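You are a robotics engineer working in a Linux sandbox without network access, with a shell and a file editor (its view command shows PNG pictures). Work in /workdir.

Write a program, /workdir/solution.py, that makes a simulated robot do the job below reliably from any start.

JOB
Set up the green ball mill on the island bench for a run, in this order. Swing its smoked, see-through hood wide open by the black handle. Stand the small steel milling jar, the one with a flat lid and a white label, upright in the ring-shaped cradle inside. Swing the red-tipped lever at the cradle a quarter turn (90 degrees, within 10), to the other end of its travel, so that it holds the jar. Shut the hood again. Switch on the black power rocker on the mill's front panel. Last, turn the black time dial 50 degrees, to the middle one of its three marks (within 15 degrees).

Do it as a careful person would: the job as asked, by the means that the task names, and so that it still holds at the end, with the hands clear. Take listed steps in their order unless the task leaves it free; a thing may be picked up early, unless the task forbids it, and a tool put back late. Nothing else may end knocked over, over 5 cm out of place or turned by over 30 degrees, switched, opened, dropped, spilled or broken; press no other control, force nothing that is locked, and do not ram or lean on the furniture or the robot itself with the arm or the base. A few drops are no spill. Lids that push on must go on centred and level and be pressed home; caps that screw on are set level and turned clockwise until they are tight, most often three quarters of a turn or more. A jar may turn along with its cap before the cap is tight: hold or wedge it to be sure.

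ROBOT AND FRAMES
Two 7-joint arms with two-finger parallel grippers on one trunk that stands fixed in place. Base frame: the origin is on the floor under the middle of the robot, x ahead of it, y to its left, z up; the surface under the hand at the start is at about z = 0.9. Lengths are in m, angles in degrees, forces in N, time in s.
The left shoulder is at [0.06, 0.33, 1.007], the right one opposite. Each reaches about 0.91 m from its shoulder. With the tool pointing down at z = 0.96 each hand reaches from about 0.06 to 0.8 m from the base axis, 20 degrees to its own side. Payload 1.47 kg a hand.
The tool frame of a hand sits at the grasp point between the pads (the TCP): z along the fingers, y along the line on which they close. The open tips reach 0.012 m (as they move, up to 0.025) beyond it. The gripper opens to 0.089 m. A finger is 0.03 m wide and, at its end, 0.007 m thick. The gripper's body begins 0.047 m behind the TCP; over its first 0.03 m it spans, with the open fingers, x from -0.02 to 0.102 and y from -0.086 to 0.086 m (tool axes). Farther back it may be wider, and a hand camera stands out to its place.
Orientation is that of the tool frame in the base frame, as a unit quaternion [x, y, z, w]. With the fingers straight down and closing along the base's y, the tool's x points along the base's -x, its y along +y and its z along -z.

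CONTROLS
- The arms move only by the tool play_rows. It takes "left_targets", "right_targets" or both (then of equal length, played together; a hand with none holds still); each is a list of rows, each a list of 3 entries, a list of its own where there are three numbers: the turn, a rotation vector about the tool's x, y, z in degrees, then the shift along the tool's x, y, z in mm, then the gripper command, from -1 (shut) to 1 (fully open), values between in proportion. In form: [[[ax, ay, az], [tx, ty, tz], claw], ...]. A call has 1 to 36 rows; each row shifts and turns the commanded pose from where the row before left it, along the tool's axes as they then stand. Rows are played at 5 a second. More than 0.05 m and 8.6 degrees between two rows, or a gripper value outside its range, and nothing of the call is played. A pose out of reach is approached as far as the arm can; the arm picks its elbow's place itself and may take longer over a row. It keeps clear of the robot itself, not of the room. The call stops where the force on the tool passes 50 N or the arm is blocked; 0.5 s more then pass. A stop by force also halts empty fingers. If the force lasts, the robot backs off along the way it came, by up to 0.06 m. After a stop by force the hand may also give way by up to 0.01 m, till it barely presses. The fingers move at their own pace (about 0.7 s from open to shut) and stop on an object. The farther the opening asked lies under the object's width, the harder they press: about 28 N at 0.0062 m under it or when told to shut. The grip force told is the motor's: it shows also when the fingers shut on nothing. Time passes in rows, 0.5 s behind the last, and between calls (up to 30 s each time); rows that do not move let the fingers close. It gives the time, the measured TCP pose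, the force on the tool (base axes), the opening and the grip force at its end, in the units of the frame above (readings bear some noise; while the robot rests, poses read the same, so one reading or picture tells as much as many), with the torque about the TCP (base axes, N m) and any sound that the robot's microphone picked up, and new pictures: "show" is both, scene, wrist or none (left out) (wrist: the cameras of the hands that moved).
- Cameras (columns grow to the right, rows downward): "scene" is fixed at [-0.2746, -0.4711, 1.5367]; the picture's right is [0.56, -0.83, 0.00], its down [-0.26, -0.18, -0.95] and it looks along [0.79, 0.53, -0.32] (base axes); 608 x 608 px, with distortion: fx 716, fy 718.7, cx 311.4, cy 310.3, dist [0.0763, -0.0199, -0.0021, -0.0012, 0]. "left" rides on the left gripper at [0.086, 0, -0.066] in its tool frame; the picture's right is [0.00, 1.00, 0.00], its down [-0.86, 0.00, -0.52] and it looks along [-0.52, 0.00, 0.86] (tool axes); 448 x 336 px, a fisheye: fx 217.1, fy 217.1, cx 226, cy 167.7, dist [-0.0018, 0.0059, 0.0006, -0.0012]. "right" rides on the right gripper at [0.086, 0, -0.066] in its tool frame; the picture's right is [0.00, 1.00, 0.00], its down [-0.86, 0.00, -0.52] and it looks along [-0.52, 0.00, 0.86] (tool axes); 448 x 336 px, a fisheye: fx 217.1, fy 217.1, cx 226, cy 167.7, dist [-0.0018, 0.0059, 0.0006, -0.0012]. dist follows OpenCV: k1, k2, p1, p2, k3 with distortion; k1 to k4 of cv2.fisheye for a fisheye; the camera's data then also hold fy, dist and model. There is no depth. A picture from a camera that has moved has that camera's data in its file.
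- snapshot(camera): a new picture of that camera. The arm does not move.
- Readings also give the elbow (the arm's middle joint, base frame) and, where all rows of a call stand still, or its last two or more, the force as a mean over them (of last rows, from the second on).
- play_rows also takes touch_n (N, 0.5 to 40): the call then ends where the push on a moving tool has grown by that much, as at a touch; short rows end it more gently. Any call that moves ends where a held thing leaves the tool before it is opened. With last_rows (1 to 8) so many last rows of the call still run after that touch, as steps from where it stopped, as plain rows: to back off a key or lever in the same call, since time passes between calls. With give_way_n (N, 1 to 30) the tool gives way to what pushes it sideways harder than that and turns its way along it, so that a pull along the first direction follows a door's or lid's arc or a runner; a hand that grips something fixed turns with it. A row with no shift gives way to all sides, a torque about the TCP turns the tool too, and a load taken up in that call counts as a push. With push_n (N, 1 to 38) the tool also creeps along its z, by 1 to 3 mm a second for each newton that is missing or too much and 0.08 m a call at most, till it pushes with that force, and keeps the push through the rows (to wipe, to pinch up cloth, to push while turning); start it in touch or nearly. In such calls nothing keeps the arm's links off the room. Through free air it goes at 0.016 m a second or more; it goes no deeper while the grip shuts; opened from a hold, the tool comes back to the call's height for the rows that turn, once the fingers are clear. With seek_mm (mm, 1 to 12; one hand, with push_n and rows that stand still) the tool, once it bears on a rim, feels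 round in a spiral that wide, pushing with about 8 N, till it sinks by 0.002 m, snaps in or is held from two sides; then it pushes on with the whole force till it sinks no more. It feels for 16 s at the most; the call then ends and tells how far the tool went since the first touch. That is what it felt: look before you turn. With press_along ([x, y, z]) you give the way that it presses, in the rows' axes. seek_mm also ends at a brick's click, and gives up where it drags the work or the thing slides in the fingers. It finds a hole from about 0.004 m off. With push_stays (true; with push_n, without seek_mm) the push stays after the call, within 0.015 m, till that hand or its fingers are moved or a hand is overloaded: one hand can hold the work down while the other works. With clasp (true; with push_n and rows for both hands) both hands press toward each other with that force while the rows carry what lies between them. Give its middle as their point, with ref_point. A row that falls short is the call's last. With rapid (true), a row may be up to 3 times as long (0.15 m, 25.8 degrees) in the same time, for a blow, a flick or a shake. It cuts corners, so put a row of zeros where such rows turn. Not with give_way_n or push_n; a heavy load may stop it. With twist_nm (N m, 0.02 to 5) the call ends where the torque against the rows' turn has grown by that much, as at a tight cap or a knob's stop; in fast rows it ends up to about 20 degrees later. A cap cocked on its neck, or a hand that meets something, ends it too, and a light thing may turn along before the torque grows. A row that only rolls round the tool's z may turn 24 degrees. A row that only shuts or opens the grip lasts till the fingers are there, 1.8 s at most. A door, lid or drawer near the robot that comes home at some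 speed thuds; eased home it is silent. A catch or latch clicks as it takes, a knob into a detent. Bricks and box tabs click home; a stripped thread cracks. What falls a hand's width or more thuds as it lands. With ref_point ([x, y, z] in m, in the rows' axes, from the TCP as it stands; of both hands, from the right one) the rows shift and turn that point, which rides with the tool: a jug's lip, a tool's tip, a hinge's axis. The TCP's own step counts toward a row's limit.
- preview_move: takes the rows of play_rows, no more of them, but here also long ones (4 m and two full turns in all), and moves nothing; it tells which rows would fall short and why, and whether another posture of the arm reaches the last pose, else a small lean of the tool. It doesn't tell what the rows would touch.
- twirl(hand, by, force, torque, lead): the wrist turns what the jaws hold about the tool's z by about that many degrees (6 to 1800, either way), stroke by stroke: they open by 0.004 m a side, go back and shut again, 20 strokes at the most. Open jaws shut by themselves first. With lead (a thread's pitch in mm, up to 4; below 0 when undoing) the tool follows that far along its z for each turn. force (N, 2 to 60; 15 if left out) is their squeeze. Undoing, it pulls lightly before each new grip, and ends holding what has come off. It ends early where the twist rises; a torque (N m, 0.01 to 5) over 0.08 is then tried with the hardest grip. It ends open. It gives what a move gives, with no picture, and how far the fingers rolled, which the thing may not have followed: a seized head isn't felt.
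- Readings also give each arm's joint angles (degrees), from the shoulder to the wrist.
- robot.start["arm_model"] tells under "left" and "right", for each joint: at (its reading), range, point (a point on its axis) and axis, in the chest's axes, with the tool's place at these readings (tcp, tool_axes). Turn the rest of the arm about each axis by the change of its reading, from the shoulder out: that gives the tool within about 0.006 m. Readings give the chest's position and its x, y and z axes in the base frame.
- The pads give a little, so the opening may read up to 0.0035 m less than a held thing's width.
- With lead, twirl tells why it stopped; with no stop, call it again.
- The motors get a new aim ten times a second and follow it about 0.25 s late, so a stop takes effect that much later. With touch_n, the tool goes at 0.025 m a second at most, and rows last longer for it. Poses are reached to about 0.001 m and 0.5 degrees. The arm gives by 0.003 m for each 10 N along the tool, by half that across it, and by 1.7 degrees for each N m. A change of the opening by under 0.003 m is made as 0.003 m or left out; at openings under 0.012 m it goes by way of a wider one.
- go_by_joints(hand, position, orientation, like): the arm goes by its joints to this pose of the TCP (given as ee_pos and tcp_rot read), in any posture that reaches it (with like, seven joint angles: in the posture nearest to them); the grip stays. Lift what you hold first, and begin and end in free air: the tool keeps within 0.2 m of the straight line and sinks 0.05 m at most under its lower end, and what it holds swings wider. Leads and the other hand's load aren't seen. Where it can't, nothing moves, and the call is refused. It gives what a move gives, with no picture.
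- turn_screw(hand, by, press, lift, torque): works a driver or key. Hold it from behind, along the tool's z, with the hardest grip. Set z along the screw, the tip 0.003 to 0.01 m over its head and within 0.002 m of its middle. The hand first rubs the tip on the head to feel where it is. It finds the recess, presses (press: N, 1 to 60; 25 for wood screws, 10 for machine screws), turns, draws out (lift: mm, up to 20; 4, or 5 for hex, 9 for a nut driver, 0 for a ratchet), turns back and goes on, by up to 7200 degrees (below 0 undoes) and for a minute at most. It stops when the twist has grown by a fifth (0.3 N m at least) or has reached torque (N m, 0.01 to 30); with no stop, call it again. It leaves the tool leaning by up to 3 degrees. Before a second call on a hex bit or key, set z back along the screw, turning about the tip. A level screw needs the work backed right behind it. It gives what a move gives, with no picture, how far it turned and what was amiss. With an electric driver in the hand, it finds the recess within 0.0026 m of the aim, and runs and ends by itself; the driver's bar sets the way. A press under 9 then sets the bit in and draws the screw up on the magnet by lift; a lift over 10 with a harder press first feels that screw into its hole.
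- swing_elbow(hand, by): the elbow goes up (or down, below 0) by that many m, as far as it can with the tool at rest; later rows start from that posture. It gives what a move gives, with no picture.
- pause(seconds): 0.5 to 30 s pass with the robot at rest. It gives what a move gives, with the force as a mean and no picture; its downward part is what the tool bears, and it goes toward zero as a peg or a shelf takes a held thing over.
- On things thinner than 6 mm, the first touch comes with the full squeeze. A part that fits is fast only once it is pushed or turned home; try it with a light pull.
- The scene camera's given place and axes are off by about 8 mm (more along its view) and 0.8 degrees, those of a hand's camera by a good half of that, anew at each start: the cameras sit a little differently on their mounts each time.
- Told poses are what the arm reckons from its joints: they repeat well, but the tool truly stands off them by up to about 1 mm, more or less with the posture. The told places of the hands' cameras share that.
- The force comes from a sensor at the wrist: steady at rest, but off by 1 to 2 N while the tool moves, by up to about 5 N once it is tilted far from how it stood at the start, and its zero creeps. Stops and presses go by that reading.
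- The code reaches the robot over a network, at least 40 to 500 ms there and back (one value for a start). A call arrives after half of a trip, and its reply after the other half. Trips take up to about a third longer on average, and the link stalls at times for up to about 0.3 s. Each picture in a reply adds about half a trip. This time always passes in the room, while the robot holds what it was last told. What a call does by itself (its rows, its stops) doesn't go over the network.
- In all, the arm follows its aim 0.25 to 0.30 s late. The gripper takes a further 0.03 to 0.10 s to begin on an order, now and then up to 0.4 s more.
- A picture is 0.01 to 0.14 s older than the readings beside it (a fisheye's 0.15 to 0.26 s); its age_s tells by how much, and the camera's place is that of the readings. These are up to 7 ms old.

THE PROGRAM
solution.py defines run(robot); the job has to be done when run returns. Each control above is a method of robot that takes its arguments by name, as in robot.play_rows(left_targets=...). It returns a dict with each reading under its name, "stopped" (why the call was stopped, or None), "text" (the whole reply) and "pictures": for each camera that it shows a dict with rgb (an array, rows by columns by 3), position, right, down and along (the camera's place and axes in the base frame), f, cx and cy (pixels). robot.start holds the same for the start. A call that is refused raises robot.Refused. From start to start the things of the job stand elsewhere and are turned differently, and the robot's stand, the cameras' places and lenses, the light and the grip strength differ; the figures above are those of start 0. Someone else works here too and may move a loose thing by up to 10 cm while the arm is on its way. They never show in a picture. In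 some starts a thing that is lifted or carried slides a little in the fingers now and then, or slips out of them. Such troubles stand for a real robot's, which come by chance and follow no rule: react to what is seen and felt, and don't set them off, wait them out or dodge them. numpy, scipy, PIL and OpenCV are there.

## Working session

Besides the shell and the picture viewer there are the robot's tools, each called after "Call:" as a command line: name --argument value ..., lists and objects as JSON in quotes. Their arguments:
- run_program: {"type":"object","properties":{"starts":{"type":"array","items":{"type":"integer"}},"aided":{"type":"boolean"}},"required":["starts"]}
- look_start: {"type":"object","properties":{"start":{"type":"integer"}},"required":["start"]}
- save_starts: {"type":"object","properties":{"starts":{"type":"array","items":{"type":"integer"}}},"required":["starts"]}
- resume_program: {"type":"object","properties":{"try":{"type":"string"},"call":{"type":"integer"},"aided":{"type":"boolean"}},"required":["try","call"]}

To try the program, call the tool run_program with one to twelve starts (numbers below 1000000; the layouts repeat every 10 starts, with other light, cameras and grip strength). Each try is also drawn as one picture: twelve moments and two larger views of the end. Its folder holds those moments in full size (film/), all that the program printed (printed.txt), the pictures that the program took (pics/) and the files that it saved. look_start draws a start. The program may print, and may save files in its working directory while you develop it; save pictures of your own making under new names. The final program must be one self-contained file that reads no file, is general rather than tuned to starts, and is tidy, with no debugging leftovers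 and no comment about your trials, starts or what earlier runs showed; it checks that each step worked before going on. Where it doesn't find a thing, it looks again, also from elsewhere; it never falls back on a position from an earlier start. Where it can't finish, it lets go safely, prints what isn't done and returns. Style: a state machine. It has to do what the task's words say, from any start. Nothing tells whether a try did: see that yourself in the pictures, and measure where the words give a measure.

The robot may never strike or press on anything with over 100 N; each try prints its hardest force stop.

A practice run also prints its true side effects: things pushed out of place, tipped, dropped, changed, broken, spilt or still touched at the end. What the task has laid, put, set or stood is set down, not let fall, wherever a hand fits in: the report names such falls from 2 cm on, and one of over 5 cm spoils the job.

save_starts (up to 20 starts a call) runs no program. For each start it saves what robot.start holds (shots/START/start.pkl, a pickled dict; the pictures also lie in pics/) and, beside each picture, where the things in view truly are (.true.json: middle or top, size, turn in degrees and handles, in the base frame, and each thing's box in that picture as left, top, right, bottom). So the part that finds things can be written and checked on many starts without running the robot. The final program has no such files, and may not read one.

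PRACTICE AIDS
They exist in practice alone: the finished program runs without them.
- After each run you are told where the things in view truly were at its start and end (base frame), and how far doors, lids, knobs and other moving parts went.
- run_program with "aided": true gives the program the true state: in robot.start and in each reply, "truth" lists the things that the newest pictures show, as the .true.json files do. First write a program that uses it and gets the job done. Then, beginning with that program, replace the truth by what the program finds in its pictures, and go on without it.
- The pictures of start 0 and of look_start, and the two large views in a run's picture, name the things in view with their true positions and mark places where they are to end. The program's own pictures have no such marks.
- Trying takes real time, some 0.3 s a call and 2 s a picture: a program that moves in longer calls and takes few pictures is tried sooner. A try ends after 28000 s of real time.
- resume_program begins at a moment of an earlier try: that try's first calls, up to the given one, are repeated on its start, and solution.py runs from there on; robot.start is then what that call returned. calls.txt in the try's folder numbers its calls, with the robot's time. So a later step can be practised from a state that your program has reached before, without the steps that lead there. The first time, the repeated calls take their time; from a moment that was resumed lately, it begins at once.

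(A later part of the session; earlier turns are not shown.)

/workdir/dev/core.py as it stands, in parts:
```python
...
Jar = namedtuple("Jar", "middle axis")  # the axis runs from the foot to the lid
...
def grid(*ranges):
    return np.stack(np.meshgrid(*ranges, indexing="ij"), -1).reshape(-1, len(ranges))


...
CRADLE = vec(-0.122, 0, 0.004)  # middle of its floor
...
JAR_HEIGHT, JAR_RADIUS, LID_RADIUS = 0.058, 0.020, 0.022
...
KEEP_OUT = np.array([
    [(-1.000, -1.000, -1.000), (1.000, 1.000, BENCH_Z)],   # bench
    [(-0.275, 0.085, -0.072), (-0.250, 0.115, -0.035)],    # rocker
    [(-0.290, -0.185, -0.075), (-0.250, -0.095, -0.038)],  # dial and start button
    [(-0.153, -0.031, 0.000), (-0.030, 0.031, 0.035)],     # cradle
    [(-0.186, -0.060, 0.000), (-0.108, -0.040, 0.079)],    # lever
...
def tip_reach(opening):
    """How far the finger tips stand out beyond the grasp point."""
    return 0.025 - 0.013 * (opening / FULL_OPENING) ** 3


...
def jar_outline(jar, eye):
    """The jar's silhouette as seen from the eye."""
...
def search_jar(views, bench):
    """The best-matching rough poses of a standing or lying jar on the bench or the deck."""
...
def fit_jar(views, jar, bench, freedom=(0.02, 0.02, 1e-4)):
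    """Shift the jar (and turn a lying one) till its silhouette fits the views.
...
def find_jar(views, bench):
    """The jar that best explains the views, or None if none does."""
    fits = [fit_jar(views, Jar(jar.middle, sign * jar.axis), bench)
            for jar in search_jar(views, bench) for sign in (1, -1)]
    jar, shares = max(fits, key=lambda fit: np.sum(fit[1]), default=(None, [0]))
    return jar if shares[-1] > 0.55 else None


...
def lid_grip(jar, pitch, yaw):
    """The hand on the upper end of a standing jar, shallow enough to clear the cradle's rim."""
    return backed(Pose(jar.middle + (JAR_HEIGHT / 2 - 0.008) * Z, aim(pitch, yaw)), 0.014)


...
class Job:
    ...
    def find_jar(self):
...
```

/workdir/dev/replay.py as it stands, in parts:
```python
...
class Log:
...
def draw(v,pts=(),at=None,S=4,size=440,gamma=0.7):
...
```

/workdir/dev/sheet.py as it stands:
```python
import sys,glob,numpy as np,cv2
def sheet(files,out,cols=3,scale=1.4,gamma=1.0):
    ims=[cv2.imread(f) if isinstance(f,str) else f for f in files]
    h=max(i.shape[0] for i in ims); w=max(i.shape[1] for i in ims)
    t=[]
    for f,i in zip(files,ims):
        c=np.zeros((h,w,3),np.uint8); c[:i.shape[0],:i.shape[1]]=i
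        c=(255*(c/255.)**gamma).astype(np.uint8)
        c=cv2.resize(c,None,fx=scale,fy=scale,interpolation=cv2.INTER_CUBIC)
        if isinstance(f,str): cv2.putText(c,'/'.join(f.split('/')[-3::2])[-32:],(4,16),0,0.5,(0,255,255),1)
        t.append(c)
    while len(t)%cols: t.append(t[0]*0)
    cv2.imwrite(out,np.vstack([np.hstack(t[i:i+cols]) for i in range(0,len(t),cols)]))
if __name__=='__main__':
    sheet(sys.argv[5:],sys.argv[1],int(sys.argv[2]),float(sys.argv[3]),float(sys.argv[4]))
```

```bash
cd /workdir && for s in 20 21 22 24 25 26 28 29; do echo "== $s"; grep -v '^   #' runs/008_start$s/dev.txt | grep -v STATE | grep -v '^fit\|^coarse' | cut -c1-130 | tr '\n' ';' ; echo; done; grep -n -B3 -A3 '50 N\|passed\|force' runs/008_start24/dev.txt | cut -c1-260 | head -60
```

```text
== 20
hood -0.75 30;hood 80.0 True;cradle [-0.1229  0.0001  0.004 ] -0.9343965458659435;jar Jar(middle=array([-0.2994,  0.3061, -0.111 ]), axis=array([0., 0., 1.]));grip 60 45 0.08;again Jar(middle=array([-0.2996,  0.3072, -0.111 ]), axis=array([0., 0., 1.])) 0.9723318318063744;again Jar(middle=array([-0.2985,  0.3075, -0.111 ]), axis=array([0., 0., 1.])) 0.8338150570291449;hold [-0.0093  0.      0.0326];in hand [ 0.001  -0.0014 -0.0021] 0.5712760263275188;seat True 0.00030909014089533504;seated [-0.1247 -0.0001  0.033 ] 0.8899081889095871;lever 89.88102778929783;hood 79.5 30;hood -0.75 True;lit False;left [ 0.0041 -0.0008  0.0005 -0.001   0.0046 -0.0023] 1.0 -46.81749994089135;pointer -48.35715509957055;pointer 2.749468758714112;pointer -0.7376357901135014;
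== 21
hood -0.5 30;hood 80.0 True;cradle [-0.1228  0.      0.004 ] -1.2712982785152662;jar Jar(middle=array([-0.3108,  0.298 , -0.111 ]), axis=array([0., 0., 1.]));grip 60 45 0.08;again Jar(middle=array([-0.3105,  0.2995, -0.111 ]), axis=array([0., 0., 1.])) 0.9948378118931106;again Jar(middle=array([-0.3096,  0.2995, -0.111 ]), axis=array([0., 0., 1.])) 0.8804904449464566;hold [-0.0097  0.      0.0317];in hand [-0.0009 -0.0005 -0.0037] 0.8100175922261187;seat True -4.124982393764742e-05;seated [-0.1239  0.0008  0.033 ] 0.8754871104543732;lever 90.18540749693157;hood 80.0 30;hood -0.75 True;lit False;left [ 0.0069 -0.0042 -0.0052 -0.0014  0.0049 -0.0037] 1.0 -47.28799574365669;pointer -49.654041822203084;pointer 1.0725055559926646;pointer -1.0082721036700197;
== 22
hood -0.75 30;hood 80.0 True;cradle [-0.1229 -0.0002  0.004 ] -1.6239655239423256;jar Jar(middle=array([-0.3394,  0.153 , -0.111 ]), axis=array([0., 0., 1.]));grip 60 30 0.08;again Jar(middle=array([-0.3396,  0.1532, -0.111 ]), axis=array([0., 0., 1.])) 1.0;again Jar(middle=array([-0.3408,  0.1479, -0.111 ]), axis=array([0., 0., 1.])) 0.20167109571072064;jar Jar(middle=array([-0.3617,  0.0696, -0.111 ]), axis=array([0., 0., 1.]));grip 60 45 0.08;again Jar(middle=array([-0.3611,  0.07  , -0.111 ]), axis=array([0., 0., 1.])) 1.0;again Jar(middle=array([-0.3604,  0.0702, -0.111 ]), axis=array([0., 0., 1.])) 0.9276978240677466;hold [-0.0105  0.      0.0326];in hand [ 0.0004 -0.0012 -0.0031] 0.7905084642034056;seat True -0.00011958780577735195;seated [-0.1232 -0.001   0.033 ] 0.8514149437965717;lever 89.78949445112293;hood 79.75 30;hood -0.75 True;lit False;left [-0.0016 -0.0018 -0.0044 -0.0123  0.0015 -0.0003] 0.9465648854961832 -39.91192109008217;pointer -46.33284718806085;pointer 3.7519720251072357;pointer 1.6122139020186188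;
== 24
hood -0.75 30;hood 80.0 True;cradle [-0.1235 -0.0006  0.004 ] -1.4315071669096202;jar Jar(middle=array([-0.375 ,  0.1476, -0.111 ]), axis=array([0., 0., 1.]));grip 60 45 0.08;again Jar(middle=array([-0.3749,  0.1475, -0.111 ]), axis=array([0., 0., 1.])) 1.0;again Jar(middle=array([-0.3718,  0.149 , -0.111 ]), axis=array([0., 0., 1.])) 0.02;jar Jar(middle=array([-0.3516,  0.2012, -0.111 ]), axis=array([0., 0., 1.]));grip 60 45 0.08;again Jar(middle=array([-0.3519,  0.2015, -0.111 ]), axis=array([0., 0., 1.])) 1.0;again Jar(middle=array([-0.3517,  0.2016, -0.111 ]), axis=array([0., 0., 1.])) 0.927645472166628;hold [-0.0112 -0.      0.0324];in hand [ 0.0009 -0.0009 -0.0033] 0.7899130191643727;seat True -0.00011110395427482711;seated [-0.1231  0.0005  0.033 ] 0.8797656461724686;lever 89.34009598732749;hood 80.0 30;hood -0.75 True;lit False;left [ 0.0027  0.0021 -0.0075 -0.0063  0.0058 -0.0122] 1.0 -48.8904772106437;pointer -49.01360681143856;pointer 1.1740738910826338;pointer 1.5644374686245766;
== 25
hood -0.5 30;hood 80.0 True;cradle [-0.1231 -0.0004  0.004 ] -0.364705425304913;jar Jar(middle=array([-0.3047,  0.3573, -0.111 ]), axis=array([0., 0., 1.]));grip 52 45 0.08;again Jar(middle=array([-0.3055,  0.3584, -0.111 ]), axis=array([0., 0., 1.])) 0.9959075655607551;again Jar(middle=array([-0.3048,  0.3589, -0.111 ]), axis=array([0., 0., 1.])) 0.9222892778509623;hold [-0.0121  0.      0.0313];in hand [ 0.001   0.0006 -0.0012] 0.8200801520493278;seat True 0.007353936183093074;seated [-0.1233 -0.0003  0.033 ] 0.8089929854209059;lever 89.24123357038438;hood 79.5 30;hood -0.75 True;lit False;left [-0.0006  0.      0.0058  0.0032  0.01    0.0007] 0.9921259842519685 -49.47923109639771;pointer -49.74679939033639;pointer 3.5419946502180806;pointer 2.1820822889365807;
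== 26
hood -0.5 30;hood 80.25 True;cradle [-0.1226 -0.0014  0.004 ] -2.5482202839942136;jar Jar(middle=array([-0.3254,  0.3241, -0.111 ]), axis=array([0., 0., 1.]));grip 60 45 0.08;again Jar(middle=array([-0.3242,  0.3267, -0.111 ]), axis=array([0., 0., 1.])) 1.0;again Jar(middle=array([-0.3235,  0.3272, -0.111 ]), axis=array([0., 0., 1.])) 0.8248642892403294;hold [-0.01    0.      0.0326];in hand [ 0.0004  0.     -0.0037] 0.6718086975206052;seat True 0.0025842898363699907;seated [-0.1253 -0.0021  0.033 ] 0.811091808027571;lever 89.05564157452498;hood 79.75 30;hood -0.75 True;lit False;left [-0.0004  0.0027 -0.0076 -0.0026 -0.0001 -0.0094] 1.0 -47.78866258102035;pointer -48.24851298440406;pointer 1.5077292990814695;pointer -1.3108640514102095;
== 28
hood -0.5 30;hood 80.5 True;cradle [-0.1228 -0.0002  0.004 ] -1.0019950244639244;jar Jar(middle=array([-0.4453,  0.2204, -0.119 ]), axis=array([-0.0265,  0.9996,  0.    ]));Could not pick up the jar: the jar is not upright;
== 29
hood -0.75 30;hood 79.75 True;cradle [-0.1231  0.0006  0.004 ] -0.06809575147641987;jar Jar(middle=array([-0.3291,  0.2865, -0.111 ]), axis=array([0., 0., 1.]));grip 60 45 0.08;again Jar(middle=array([-0.3277,  0.289 , -0.111 ]), axis=array([0., 0., 1.])) 0.8880528552633774;again Jar(middle=array([-0.3277,  0.2901, -0.111 ]), axis=array([0., 0., 1.])) 0.9440680637094928;hold [-0.0099 -0.      0.0331];in hand [-0.0008 -0.001  -0.0013] 0.5699523798897306;seat True -0.00038988746074081204;seated [-0.1256 -0.0005  0.033 ] 0.8320337956671353;lever 89.48012337080507;hood 80.0 30;hood -0.75 True;lit False;left [-0.0023 -0.0002  0.0006 -0.0043 -0.0039  0.0002] 1.0 -46.77931410468127;pointer -47.75993142550726;pointer 1.1295246276112298;pointer -2.598507301346017;
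27-   #22 r n8 t37.3 p[0.5116, -0.0928, 1.1057] F[0.1, 0.2, -0.1] w0.0296 g0.0 q[24, -17, 18, 134, -82, 47, 15] e[0.02, -0.33, 1.3] 
28-   #23 r n1 t39.3 p[0.5113, -0.0931, 1.105] F[-3.3, -0.8, -0.2] w0.01 g28.5 q[24, -17, 18, 134, -82, 47, 15] e[0.02, -0.33, 1.3] 
29-   #24 r n35 t47.2 p[0.7494, -0.0934, 1.3035] F[-2.9, 2.5, -3.8] w0.01 g28.7 q[21, 27, 12, 53, -51, 58, -42] e[0.22, -0.26, 1.25] 
30:   #25 r n26 t51.2 p[0.7733, -0.0932, 1.3032] F[0.8, 0.9, -0.7] w0.01 g27.5 q[24, 38, 11, 35, -50, 63, -48] e[0.26, -0.23, 1.21] stopped in row 17 (right hand): the force on the tool changed by as much as was asked; the commanded pose now lies on the row's 
31-   #26 r n1 t53.1 p[0.7732, -0.0931, 1.3024] F[-0.2, -0.1, 0.0] w0.0276 g0.0 q[23, 38, 11, 36, -50, 63, -48] e[0.26, -0.23, 1.21] 
32-   #27 r n5 t54.8 p[0.7356, -0.0835, 1.3278] F[0.1, 0.1, 0.0] w0.0276 g0.0 q[25, 29, 11, 45, -51, 64, -46] e[0.23, -0.24, 1.24] 
33-   #28 snap {'hood': 80.0, 'clamp': 0.0, 'switch': -7.0, 'dial': 0.0, 'arm': 0.0} ([0.398, 0.058, 0.929], 0, 178.0)
--
74-   #58 snap {'hood': 80.0, 'switch': -7.0, 'dial': 0.0, 'arm': 0.0} ([0.633, -0.001, 1.089], 0, -169.0)
75-in hand [ 0.0009 -0.0009 -0.0033] 0.7899130191643727
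76-   #59 r n7 t98.5 p[0.6459, -0.0965, 1.1472] F[0.5, 0.0, -3.2] w0.044 g27.5 q[-11, 16, 32, 80, 12, 64, -45] e[0.19, -0.33, 1.28] 
77:   #60 r n17 t102.3 p[0.6459, -0.0966, 1.1076] F[0.4, 0.0, -1.9] w0.044 g27.6 q[-12, 15, 32, 88, 14, 58, -48] e[0.18, -0.33, 1.28] stopped in row 16 (right hand): the force on the tool changed by as much as was asked; the commanded pose now lies on the row'
78-seat True -0.00011110395427482711
79-   #61 r n1 t103.5 p[0.6459, -0.0963, 1.1081] F[0.6, 0.8, 0.6] w0.0564 g0.1 q[-12, 15, 32, 88, 14, 58, -47] e[0.18, -0.33, 1.28] 
80-   #62 r n5 t105.2 p[0.6421, -0.1032, 1.1606] F[0.4, 0.0, -0.3] w0.0564 g0.0 q[-12, 15, 32, 79, 13, 66, -45] e[0.18, -0.33, 1.28] 
--
85-   #65 r n5 t109.3 p[0.5871, -0.1863, 1.1711] F[0.3, -0.4, -0.1] w0.0 g22.0 q[12, -17, -4, 125, 70, 35, -85] e[0.03, -0.34, 1.3] 
86-   #66 r n6 t111.2 p[0.594, -0.1791, 1.1318] F[0.4, -0.3, -0.2] w0.0 g22.6 q[14, -14, -4, 127, 78, 31, -94] e[0.04, -0.34, 1.3] 
87-   #67 r n24 t116.7 p[0.6076, -0.1188, 1.1357] F[-23.5, -17.8, 5.6] w0.0 g22.5 q[17, -9, 1, 122, 80, 24, -91] e[0.07, -0.33, 1.3] 
88:   #68 r n21 t120.3 p[0.6267, -0.0955, 1.1355] F[-4.9, -3.7, 1.0] w0.0 g22.8 q[18, -4, 2, 117, 81, 24, -91] e[0.09, -0.32, 1.3] stopped in row 12 (right hand): the force on the tool changed by as much as was asked; the commanded pose now lies on the row's l
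89-   #69 r n4 t121.9 p[0.6098, -0.1092, 1.1359] F[0.3, -0.4, -0.3] w0.0 g22.3 q[18, -8, 1, 121, 80, 24, -91] e[0.07, -0.33, 1.3] 
90-   #70 r n5 t123.7 p[0.5869, -0.0903, 1.1766] F[0.4, -0.1, -0.5] w0.0 g22.9 q[-6, -13, 29, 117, 4, 26, 2] e[0.04, -0.3, 1.3] 
91-   #71 snap {'hood': 80.0, 'clamp': 90.0, 'switch': -7.0, 'dial': 0.0, 'arm': 0.0} ([0.65, -0.09, 1.073], 0, -169.0)
--
98-   #76 r n8 t131.6 p[0.7778, -0.0934, 1.3035] F[0.1, 0.0, -0.1] w0.03 g0.0 q[17, 42, 34, 30, -68, 69, -48] e[0.27, -0.23, 1.19] 
99-   #77 r n1 t132.9 p[0.7765, -0.0931, 1.3011] F[-4.5, -1.0, -0.4] w0.01 g28.1 q[17, 42, 34, 30, -68, 69, -48] e[0.27, -0.23, 1.19] 
100-   #78 r n35 t140.6 p[0.5194, -0.0935, 1.135] F[-3.6, 0.1, 3.3] w0.01 g28.7 q[-7, -25, 42, 132, -69, 35, 6] e[-0.02, -0.29, 1.29] 
101:   #79 r n26 t145.7 p[0.5105, -0.0935, 1.1049] F[-4.6, -0.3, 2.4] w0.01 g28.0 q[-8, -25, 44, 135, -74, 36, 13] e[-0.02, -0.28, 1.29] stopped in row 22 (right hand): the force on the tool changed by as much as was asked; the commanded pose now lies on the r
102-   #80 r n1 t147.2 p[0.5105, -0.0935, 1.1047] F[0.3, -0.1, -0.2] w0.0284 g0.1 q[-8, -25, 44, 135, -73, 36, 13] e[-0.02, -0.28, 1.29] 
103-   #81 r n5 t148.9 p[0.4682, -0.0833, 1.1209] F[0.3, 0.0, -0.3] w0.0284 g0.0 q[0, -31, 42, 138, -62, 39, 5] e[-0.06, -0.29, 1.28] 
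104-   #82 snap {'hood': -0.0, 'switch': -7.0, 'dial': 0.0} ([0.65, -0.09, 1.073], 0, -169.0)
--
108-   #84 snap {'hood': -0.0, 'switch': -7.0, 'dial': 0.0} ([0.65, -0.09, 1.073], 0, -169.0)
109-lit False
110-   #85 r n5 t154.5 p[0.474, 0.0094, 1.0101] F[0.3, 0.0, -0.6] w0.0 g23.0 q[-18, -13, 63, 130, -42, 30, 79] e[0.03, -0.27, 1.3] 
111:   #86 r n25 t157.5 p[0.4815, 0.0091, 1.0052] F[0.3, -0.1, -0.4] w0.0 g22.7 q[-21, -11, 65, 129, -46, 30, 81] e[0.05, -0.27, 1.3] heard: click stopped in row 12 (right hand): the force on the tool passed its limit at 50 N (the readings are from after the s
112-   #87 r n5 t159.2 p[0.4209, 0.0101, 1.0409] F[0.3, 0.0, -0.6] w0.0 g22.9 q[-3, -24, 52, 134, -28, 34, 71] e[-0.03, -0.28, 1.29] 
113-   #88 snap {'hood': -0.0, 'switch': 7.0, 'dial': 0.0} ([0.65, -0.09, 1.073], 0, -169.0)
114-STATE turn the time dial
```

```bash
cd /workdir && for s in 20 21 22 24 25 26 29; do echo "== $s"; grep -A8 'STATE switch on' runs/008_start$s/dev.txt | grep 'n25\|n2[0-9]' | cut -c1-330; grep -A6 'STATE swing' runs/008_start$s/dev.txt | grep ' n2' | cut -c1-140; done; sed -n 36,72p runs/008_start24/dev.txt | cut -c1-200; python3 - <<'E'
import pickle
L=pickle.load(open('/workdir/runs/008_start24/log.pkl','rb'))
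print(L[86][2]['text'][:900])
E
```

```text
== 20
   #74 r n25 t143.2 p[0.4314, 0.0105, 1.0045] F[-0.7, 0.1, 0.3] w0.0 g21.4 q[-21, -31, 68, 137, -13, 25, 62] e[-0.05, -0.24, 1.27] heard: click stopped in row 13 (right hand): the force on the tool changed by as much as was asked; the commanded pose now lies on the row's line, as far along as the tool got
   #55 r n24 t101.8 p[0.5635, -0.1114, 1.1318] F[-9.9, -9.3, 1.7] w0.0 g21.3 q[41, -17, -17, 130, 75, 16, -87] e[0.04, -0.37, 1.3] 
   #56 r n21 t105.1 p[0.5757, -0.0975, 1.1319] F[-3.4, -1.7, 0.9] w0.0 g20.9 q[42, -14, -17, 127, 78, 17, -90] e[0.06, -0.35, 1.3] stopped i
== 21
   #74 r n25 t139.6 p[0.431, -0.04, 1.004] F[-1.3, 0.2, 0.0] w0.0 g21.0 q[-21, -44, 66, 145, 17, 22, 36] e[-0.1, -0.22, 1.23] heard: click stopped in row 12 (right hand): the force on the tool changed by as much as was asked; the commanded pose now lies on the row's line, as far along as the tool got
   #55 r n24 t99.3 p[0.5615, -0.1622, 1.1322] F[-10.6, -8.0, 2.6] w0.0 g19.5 q[16, -19, -3, 132, 78, 28, -92] e[0.02, -0.35, 1.3] 
   #56 r n21 t102.7 p[0.5757, -0.15, 1.1329] F[-5.0, -2.6, 0.7] w0.0 g19.2 q[17, -16, -2, 129, 79, 28, -92] e[0.03, -0.34, 1.3] stopped in r
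== 22
   #86 r n25 t159.7 p[0.3818, 0.0095, 1.0048] F[-0.3, -1.0, 0.4] w0.0 g15.1 q[-18, -50, 71, 141, 20, 30, 42] e[-0.13, -0.22, 1.21] heard: click stopped in row 15 (right hand): the force on the tool changed by as much as was asked; the commanded pose now lies on the row's line, as far along as the tool got
   #67 r n24 t118.9 p[0.5135, -0.1111, 1.1326] F[-11.1, -9.8, 2.7] w0.0 g16.9 q[44, -27, -15, 140, 69, 10, -81] e[0.01, -0.4, 1.29] 
   #68 r n21 t122.3 p[0.5259, -0.0984, 1.1322] F[-5.0, -4.0, 2.2] w0.0 g16.8 q[48, -24, -18, 136, 74, 10, -86] e[0.02, -0.39, 1.3] stopped i
== 24
   #86 r n25 t157.5 p[0.4815, 0.0091, 1.0052] F[0.3, -0.1, -0.4] w0.0 g22.7 q[-21, -11, 65, 129, -46, 30, 81] e[0.05, -0.27, 1.3] heard: click stopped in row 12 (right hand): the force on the tool passed its limit at 50 N (the readings are from after the stop); the commanded pose is now the measured one
   #67 r n24 t116.7 p[0.6076, -0.1188, 1.1357] F[-23.5, -17.8, 5.6] w0.0 g22.5 q[17, -9, 1, 122, 80, 24, -91] e[0.07, -0.33, 1.3] 
   #68 r n21 t120.3 p[0.6267, -0.0955, 1.1355] F[-4.9, -3.7, 1.0] w0.0 g22.8 q[18, -4, 2, 117, 81, 24, -91] e[0.09, -0.32, 1.3] stopped in r
== 25
   #74 r n26 t138.7 p[0.4315, 0.0108, 1.0057] F[-0.7, -0.3, 0.5] w0.0 g18.0 q[-20, -30, 66, 137, -15, 25, 64] e[-0.04, -0.24, 1.27] heard: click stopped in row 13 (right hand): the force on the tool changed by as much as was asked; the commanded pose now lies on the row's line, as far along as the tool got
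   #55 r n24 t98.8 p[0.5655, -0.1099, 1.1337] F[-8.3, -8.8, 4.1] w0.0 g18.5 q[42, -17, -18, 130, 75, 16, -88] e[0.04, -0.37, 1.3] 
   #56 r n21 t101.7 p[0.5751, -0.097, 1.132] F[-4.7, -3.3, 3.5] w0.0 g18.5 q[43, -14, -18, 127, 77, 17, -89] e[0.06, -0.36, 1.3] stopped in 
== 26
   #74 r n26 t148.1 p[0.4812, 0.0101, 1.0049] F[-0.6, -0.7, -0.5] w0.0 g23.0 q[-13, -8, 58, 128, -50, 32, 84] e[0.06, -0.28, 1.3] heard: click stopped in row 14 (right hand): the force on the tool changed by as much as was asked; the commanded pose now lies on the row's line, as far along as the tool got
   #55 r n24 t105.1 p[0.6084, -0.1154, 1.1351] F[-20.8, -16.2, 4.1] w0.0 g23.0 q[20, -8, -1, 121, 78, 24, -90] e[0.07, -0.33, 1.3] 
   #56 r n21 t109.1 p[0.6269, -0.0961, 1.1356] F[-5.6, -3.9, 1.5] w0.0 g22.8 q[20, -4, -1, 117, 81, 24, -91] e[0.09, -0.32, 1.3] stopped in 
== 29
   #74 r n25 t131.0 p[0.4318, 0.0091, 1.0048] F[-0.5, -0.2, 0.5] w0.0 g16.0 q[-21, -31, 67, 137, -13, 25, 62] e[-0.05, -0.24, 1.27] heard: click stopped in row 15 (right hand): the force on the tool changed by as much as was asked; the commanded pose now lies on the row's line, as far along as the tool got
   #55 r n24 t92.4 p[0.5603, -0.1118, 1.1341] F[-14.3, -8.9, 3.8] w0.0 g18.0 q[44, -18, -19, 131, 73, 15, -86] e[0.04, -0.37, 1.3] 
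   #56 r n21 t96.0 p[0.576, -0.1008, 1.1343] F[-4.9, -2.5, 1.4] w0.0 g17.7 q[45, -14, -20, 127, 75, 17, -88] e[0.05, -0.36, 1.3] stopped in 
STATE see the open cradle
   #30 r n9 t59.4 p[0.5876, -0.091, 1.1771] F[0.7, 0.0, 0.3] w0.0888 g0.0 q[18, -11, 7, 117, -5, 27, 8] e[0.05, -0.33, 1.3] 
   #31 snap {'hood': 80.0, 'clamp': 0.0, 'switch': -7.0, 'dial': 0.0, 'arm': 0.0} ([0.398, 0.058, 0.929], 0, 178.0)
cradle [-0.1235 -0.0006  0.004 ] -1.4315071669096202
STATE find the jar
   #33 r n5 t61.5 p[0.4515, -0.0906, 1.1397] F[0.2, 0.2, -0.2] w0.0888 g0.1 q[18, -33, 15, 135, -8, 36, 23] e[-0.05, -0.35, 1.28] 
   #34 snap {'hood': 80.0, 'clamp': 0.0, 'switch': -7.0, 'dial': 0.0, 'arm': 0.0} ([0.398, 0.058, 0.929], 0, 178.0)
   #36 r n6 t64.0 p[0.434, 0.1006, 1.0911] F[0.3, 0.1, 0.1] w0.0888 g0.0 q[18, -10, 31, 126, -17, 21, 30] e[0.04, -0.31, 1.3] 
   #37 snap {'hood': 80.0, 'switch': -7.0, 'dial': 0.0, 'arm': 0.0} ([0.398, 0.058, 0.929], 0, 178.0)
jar Jar(middle=array([-0.375 ,  0.1476, -0.111 ]), axis=array([0., 0., 1.]))
STATE pick up the jar
grip 60 45 0.08
   #39 r n4 t68.4 p[0.3745, 0.0338, 1.0258] F[0.4, 0.2, 0.0] w0.08 g0.0 q[32, -20, 17, 138, 6, 31, 0] e[0.01, -0.34, 1.3] 
   #40 snap {'hood': 80.0, 'switch': -7.0, 'dial': 0.0} ([0.398, 0.058, 0.929], 0, 178.0)
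again Jar(middle=array([-0.3749,  0.1475, -0.111 ]), axis=array([0., 0., 1.])) 1.0
   #41 r n10 t72.2 p[0.3932, 0.0525, 0.9641] F[0.4, 0.0, -0.2] w0.08 g0.0 q[30, -9, 20, 139, 1, 19, 4] e[0.05, -0.31, 1.3] 
   #42 snap {'hood': 80.0, 'switch': -7.0, 'dial': 0.0} ([0.421, 0.112, 0.929], 0, 177.0)
again Jar(middle=array([-0.3718,  0.149 , -0.111 ]), axis=array([0., 0., 1.])) 0.02
   #43 r n3 t73.8 p[0.3755, 0.0346, 1.0268] F[0.2, 0.3, -0.4] w0.08 g0.1 q[32, -20, 17, 138, 6, 31, 0] e[0.01, -0.34, 1.3] 
STATE find the jar
   #45 r n6 t75.9 p[0.4517, -0.0908, 1.1412] F[0.2, 0.5, -0.1] w0.0888 g0.1 q[14, -33, 18, 135, -3, 36, 20] e[-0.06, -0.34, 1.28] 
   #46 snap {'hood': 80.0, 'clamp': 0.0, 'switch': -7.0, 'dial': 0.0, 'arm': 0.0} ([0.421, 0.112, 0.929], 0, 177.0)
   #48 r n6 t78.2 p[0.4315, 0.1, 1.0901] F[0.1, 0.0, -0.3] w0.0888 g0.1 q[13, -12, 36, 126, -14, 20, 27] e[0.04, -0.3, 1.3] 
   #49 snap {'hood': 80.0, 'switch': -7.0, 'dial': 0.0, 'arm': 0.0} ([0.421, 0.112, 0.929], 0, 177.0)
jar Jar(middle=array([-0.3516,  0.2012, -0.111 ]), axis=array([0., 0., 1.]))
STATE pick up the jar
grip 60 45 0.08
   #51 r n4 t83.2 p[0.3984, 0.0875, 1.0258] F[0.3, -0.1, 0.0] w0.08 g0.0 q[22, -9, 29, 127, 2, 30, 6] e[0.05, -0.31, 1.3] 
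   #52 snap {'hood': 80.0, 'switch': -7.0, 'dial': 0.0} ([0.421, 0.112, 0.929], 0, 177.0)
again Jar(middle=array([-0.3519,  0.2015, -0.111 ]), axis=array([0., 0., 1.])) 1.0
   #53 r n10 t87.3 p[0.4168, 0.1065, 0.9635] F[0.1, 0.0, 0.0] w0.08 g0.0 q[20, 2, 30, 128, -11, 21, 15] e[0.1, -0.29, 1.3] 
   #54 snap {'hood': 80.0, 'switch': -7.0, 'dial': 0.0} ([0.421, 0.112, 0.929], 0, 177.0)
again Jar(middle=array([-0.3517,  0.2016, -0.111 ]), axis=array([0., 0., 1.])) 0.927645472166628
   #55 r n1 t89.4 p[0.4165, 0.1067, 0.9637] F[0.1, 0.1, -0.1] w0.044 g28.0 q[21, 2, 30, 128, -11, 21, 15] e[0.1, -0.29, 1.3] 
hold [-0.0112 -0.      0.0324]
STATE stand the jar in the cradle
   #56 r n4 t90.9 p[0.4162, 0.1068, 0.9834] F[0.2, 0.1, -3.1] w0.044 g28.0 q[20, 0, 31, 126, -8, 24, 13] e[0.09, -0.29, 1.3] 
time_s: 157.5
left_ee_pos: [0.2402, 0.46, 1.3299]
left_tcp_rot: [1.0, 0.0, 0.001, -0.001]
left_wrist_force: [0.5, 0.2, -0.4]
left_wrist_torque: [-0.03, 0.09, 0.0]
left_width: 0.0888
left_grip_force: 0.0
left_joint angles: [-34.7, -23.1, -0.5, 73.1, -0.3, 129.9, -35.4]
left_elbow: [0.0051, 0.2919, 1.2969]
right_ee_pos: [0.4815, 0.0091, 1.0052]
right_tcp_rot: [0.923, 0.0, 0.384, 0.002]
right_wrist_force: [0.3, -0.1, -0.4]
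right_wrist_torque: [0.01, -0.02, 0.0]
right_width: 0.0
right_grip_force: 22.7
right_joint angles: [-21.2, -10.8, 65.0, 128.9, -45.6, 30.5, 81.3]
right_elbow: [0.046, -0.2739, 1.2991]
right joints allow a turn about the tool's z of: [170.0, -260.0]
chest position: [0.0001, -0.0, 1.0069]
chest axes: [[1.0, 0.0, 0.0], [0.0, 1.0, 0.0], [0.0, 0.0, 1.0]]
heard: click
stops so far: 1, the hardest at 50 N
stopped in row 12 (right hand): the force on the tool passed its limit at 
```

```bash
cd /workdir && tail -22 runs/008_start28/dev.txt | cut -c1-200; sed -n '/STATE pick/,/STATE swing/p' runs/008_start25/dev.txt | cut -c1-200
```

```text
hood -0.5 30
   #22 r n8 t40.4 p[0.5119, -0.0914, 1.1048] F[0.2, -0.1, 0.1] w0.03 g0.0 q[23, -17, 19, 134, -83, 48, 16] e[0.02, -0.33, 1.3] 
   #23 r n1 t41.8 p[0.5118, -0.0915, 1.1047] F[0.2, -0.2, 0.2] w0.0101 g24.1 q[23, -17, 19, 134, -83, 48, 16] e[0.02, -0.33, 1.3] 
   #24 r n35 t49.7 p[0.7511, -0.0917, 1.3005] F[-2.9, 0.2, -1.6] w0.0096 g24.5 q[22, 28, 11, 51, -51, 59, -43] e[0.23, -0.25, 1.24] 
   #25 r n26 t54.5 p[0.7791, -0.0917, 1.3006] F[1.6, 0.6, 0.8] w0.0096 g24.5 q[24, 41, 11, 31, -49, 64, -50] e[0.27, -0.23, 1.2] stopped in row 20 (right hand): the force on the tool changed by as muc
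   #26 r n1 t55.8 p[0.7791, -0.0917, 1.3005] F[0.3, 0.1, 0.3] w0.0283 g0.0 q[24, 41, 11, 31, -49, 64, -50] e[0.27, -0.23, 1.2] 
   #27 r n5 t57.7 p[0.7365, -0.0819, 1.3272] F[0.3, -0.1, 0.2] w0.0283 g0.1 q[24, 29, 11, 45, -50, 64, -46] e[0.23, -0.24, 1.24] 
   #28 snap {'hood': 80.0, 'clamp': 0.0, 'switch': -7.0, 'dial': 0.0, 'arm': 0.0} ([0.455, -0.117, 0.929], 0, -95.0)
hood 80.5 True
   #29 r n5 t60.2 p[0.6028, -0.0887, 1.3199] F[0.4, 0.0, 0.1] w0.0283 g0.1 q[18, -7, 12, 94, -38, 44, -23] e[0.07, -0.32, 1.3] 
STATE see the open cradle
   #30 r n9 t62.9 p[0.5883, -0.0896, 1.1753] F[0.3, -0.1, 0.2] w0.0888 g0.1 q[18, -11, 7, 117, -6, 26, 9] e[0.05, -0.33, 1.3] 
   #31 snap {'hood': 80.0, 'clamp': 0.0, 'switch': -7.0, 'dial': 0.0, 'arm': 0.0} ([0.455, -0.117, 0.929], 0, -95.0)
cradle [-0.1228 -0.0002  0.004 ] -1.0019950244639244
STATE find the jar
   #33 r n5 t65.6 p[0.4533, -0.0902, 1.1401] F[0.4, 0.1, 0.1] w0.0888 g0.1 q[19, -32, 14, 135, -8, 36, 22] e[-0.05, -0.35, 1.28] 
   #34 snap {'hood': 80.0, 'clamp': 0.0, 'switch': -7.0, 'dial': 0.0, 'arm': 0.0} ([0.455, -0.117, 0.929], 0, -95.0)
   #36 r n6 t68.6 p[0.433, 0.1007, 1.0902] F[0.3, -0.3, 0.5] w0.0888 g0.0 q[18, -10, 31, 126, -18, 20, 30] e[0.04, -0.31, 1.3] 
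   #37 snap {'hood': 80.0, 'switch': -7.0, 'dial': 0.0, 'arm': 0.0} ([0.455, -0.117, 0.929], 0, -95.0)
jar Jar(middle=array([-0.4453,  0.2204, -0.119 ]), axis=array([-0.0265,  0.9996,  0.    ]))
STATE pick up the jar
Could not pick up the jar: the jar is not upright
STATE pick up the jar
grip 52 45 0.08
   #39 r n5 t65.8 p[0.3921, 0.2397, 1.0209] F[0.1, -0.2, 0.1] w0.0795 g0.1 q[21, 19, 45, 104, -45, 32, 48] e[0.17, -0.25, 1.27] 
   #40 snap {'hood': 80.0, 'switch': -7.0, 'dial': -0.0} ([0.418, 0.268, 0.929], 0, -31.0)
again Jar(middle=array([-0.3055,  0.3584, -0.111 ]), axis=array([0., 0., 1.])) 0.9959075655607551
   #41 r n10 t69.7 p[0.4121, 0.2625, 0.9619] F[0.2, 0.0, 0.3] w0.0795 g0.1 q[28, 28, 38, 100, -56, 28, 55] e[0.2, -0.22, 1.25] 
   #42 snap {'hood': 80.0, 'switch': -7.0, 'dial': -0.0} ([0.418, 0.268, 0.929], 0, -31.0)
again Jar(middle=array([-0.3048,  0.3589, -0.111 ]), axis=array([0., 0., 1.])) 0.9222892778509623
   #43 r n1 t71.9 p[0.4121, 0.2623, 0.9615] F[0.4, 0.3, 0.5] w0.0433 g24.9 q[28, 28, 37, 100, -56, 28, 55] e[0.2, -0.22, 1.25] 
hold [-0.0121  0.      0.0313]
STATE stand the jar in the cradle
   #44 r n4 t73.4 p[0.4121, 0.2623, 0.9809] F[0.0, -0.1, -2.8] w0.0433 g25.2 q[27, 27, 39, 100, -53, 30, 52] e[0.19, -0.23, 1.25] 
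   #45 r n22 t78.5 p[0.5803, -0.0082, 1.1214] F[0.1, -0.4, -2.7] w0.0433 g25.1 q[8, 3, 19, 102, 27, 46, -48] e[0.12, -0.3, 1.3] 
   #46 snap {'hood': 80.0, 'switch': -7.0, 'dial': -0.0, 'arm': 0.0} ([0.584, -0.001, 1.089], 1, -16.0)
in hand [ 0.001   0.0006 -0.0012] 0.8200801520493278
   #47 r n7 t81.0 p[0.5973, -0.0975, 1.1455] F[0.2, 0.0, -2.6] w0.0433 g24.6 q[1, 0, 14, 100, 32, 55, -58] e[0.11, -0.32, 1.3] 
   #48 r n17 t84.4 p[0.5975, -0.0975, 1.1129] F[0.9, 0.9, -2.4] w0.0433 g24.8 q[2, 0, 14, 105, 34, 51, -61] e[0.11, -0.32, 1.3] stopped in row 14 (right hand): the force on the tool changed by as much
seat True 0.007353936183093074
   #49 r n1 t85.5 p[0.5957, -0.0961, 1.1149] F[-1.8, 2.7, 0.3] w0.0551 g0.0 q[2, 0, 14, 105, 34, 51, -61] e[0.11, -0.32, 1.3] 
   #50 r n5 t87.2 p[0.5927, -0.1067, 1.1659] F[0.0, -0.2, 0.3] w0.0559 g0.0 q[1, -1, 13, 98, 32, 59, -58] e[0.11, -0.32, 1.3] 
   #51 r n7 t89.3 p[0.5398, -0.089, 1.1752] F[-0.2, 0.0, 0.5] w0.0 g18.7 q[-7, -23, 31, 124, 14, 28, -3] e[-0.01, -0.29, 1.29] 
   #52 snap {'hood': 80.0, 'clamp': 0.0, 'switch': -7.0, 'dial': -0.0, 'arm': -0.0001} ([0.6, -0.092, 1.073], 0, -18.0)
seated [-0.1233 -0.0003  0.033 ] 0.8089929854209059
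STATE swing the lever
```

```bash
cd /workdir && cat > dev/t10.py <<'E'
from replay import *
L=Log('runs/008_start28')
ns=[n for n in L.R][-2:]; print(ns)
vs=[L.views[n] for n in ns]
ims=[]
for j in search_jar(vs,L.bench):
    for s in (1,-1):
        f,sh=fit_jar(vs,Jar(j.middle,s*j.axis),L.bench); print(j,'->',f,np.round(sh,2))
f=find_jar(vs,L.bench)
for v in vs: ims.append(draw(v,[jar_outline(f,v.eye).points],S=2))
cv2.imwrite('v/a.png',np.hstack(ims))
E
python3 dev/t10.py
```

```text
[34, 37]
Jar(middle=array([-0.45 ,  0.21 , -0.111]), axis=array([0., 0., 1.])) -> Jar(middle=array([-0.4497,  0.2108, -0.111 ]), axis=array([0., 0., 1.])) [0.   0.44]
Jar(middle=array([-0.45 ,  0.21 , -0.111]), axis=array([0., 0., 1.])) -> Jar(middle=array([-0.4479,  0.21  , -0.111 ]), axis=array([ 0.,  0., -1.])) [0.   0.53]
Jar(middle=array([-0.258,  0.502, -0.119]), axis=array([0.1736, 0.9848, 0.    ])) -> Jar(middle=array([-0.254 ,  0.5064, -0.119 ]), axis=array([0.3436, 0.9391, 0.    ])) [0.31 0.21]
Jar(middle=array([-0.258,  0.502, -0.119]), axis=array([0.1736, 0.9848, 0.    ])) -> Jar(middle=array([-0.2576,  0.5011, -0.119 ]), axis=array([-0.1315, -0.9913,  0.    ])) [0.15 0.24]
Jar(middle=array([-0.446,  0.222, -0.119]), axis=array([-0.1736,  0.9848,  0.    ])) -> Jar(middle=array([-0.4453,  0.2204, -0.119 ]), axis=array([-0.0265,  0.9996,  0.    ])) [0.37 0.66]
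Jar(middle=array([-0.446,  0.222, -0.119]), axis=array([-0.1736,  0.9848,  0.    ])) -> Jar(middle=array([-0.4449,  0.2208, -0.119 ]), axis=array([-0.0294, -0.9996,  0.    ])) [0.3  0.52]
```

View /workdir/v/a.png

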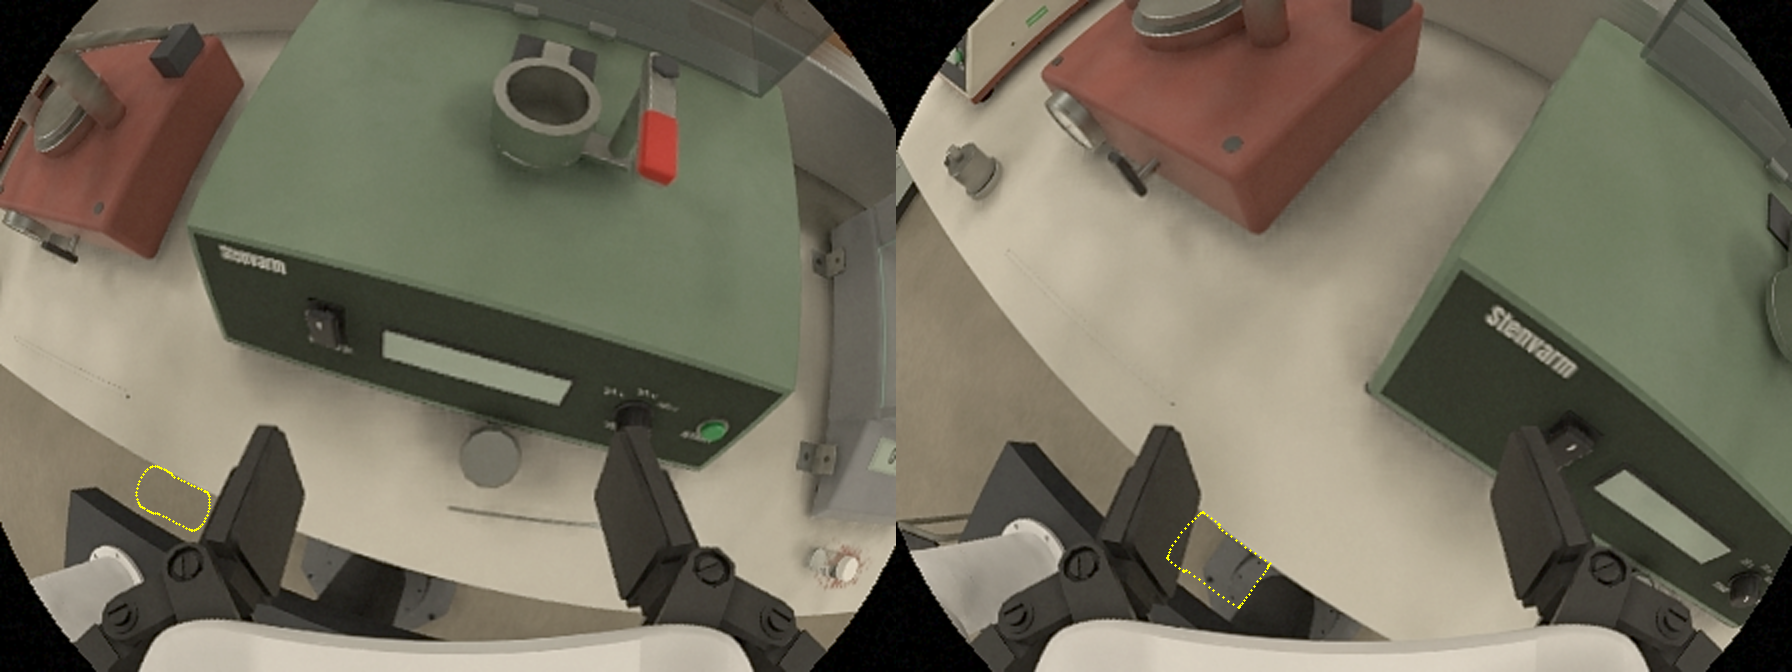

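```bash
cd /workdir && cat > dev/t11.py <<'E'
from replay import *
def fine(opening):
    tip=tip_reach(opening)
    b=np.linspace(0,0.06,13); bul=np.interp(b,[0,.015,.03,.045,.06],[.007,.010,.016,.026,.036])
    f=[(x,s*(opening/2+k*u),tip-k2) for x in (-.015,0,.015) for s in (-1,1) for k2,u in zip(b,bul) for k in (0,.5,1)]
    body=grid((-0.02,0.02),np.linspace(-1,1,13)*(opening/2+0.04),(-0.047,-0.06,-0.077,-0.11))
    cam=grid((0.05,0.08,0.115),(-0.03,0,0.03),(-0.047,-0.075,-0.10)); back=grid((-0.058,),(-0.03,0,0.03),(-0.075,-0.115))
    return np.vstack([f,body,cam,back])
def dist(p,box): return np.linalg.norm(np.maximum(np.maximum(box[0]-p,p-box[1]),0),axis=1).min()
for pitch in (68,60,52,45):
    print(pitch,end=': ')
    for yaw in range(-45,106,15):
        g=lid_grip(Jar(CRADLE+JAR_HEIGHT/2*Z,Z),pitch,yaw); p=g.position+fine(0.056)@g.axes.T
        print(f'{yaw}:{1000*dist(p,KEEP_OUT[4]):.0f}/{1000*dist(p,KEEP_OUT[5]):.0f}',end='  ')
    print()
L=Log('runs/008_start25')
ims=[draw(L.views[n],S=2) for n in (42,46,52)]
L=Log('runs/008_start20')
ims+=[draw(L.views[n],S=2) for n in (46,)]
cv2.imwrite('v/a.png',np.vstack([np.hstack(ims[:2]),np.hstack(ims[2:])]))
E
python3 dev/t11.py
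```

```text
68: -45:3/2  -30:0/0  -15:0/0  0:0/0  15:0/0  30:0/0  45:0/2  60:3/14  75:9/17  90:13/14  105:2/0  
60: -45:3/12  -30:1/7  -15:0/7  0:0/13  15:0/7  30:0/7  45:0/12  60:0/21  75:5/20  90:7/14  105:0/0  
52: -45:4/23  -30:1/21  -15:0/23  0:0/29  15:0/23  30:0/21  45:0/23  60:0/29  75:3/22  90:2/14  105:0/0  
45: -45:4/34  -30:2/34  -15:0/37  0:0/44  15:0/37  30:0/34  45:0/34  60:0/37  75:2/24  90:0/14  105:0/0  
```

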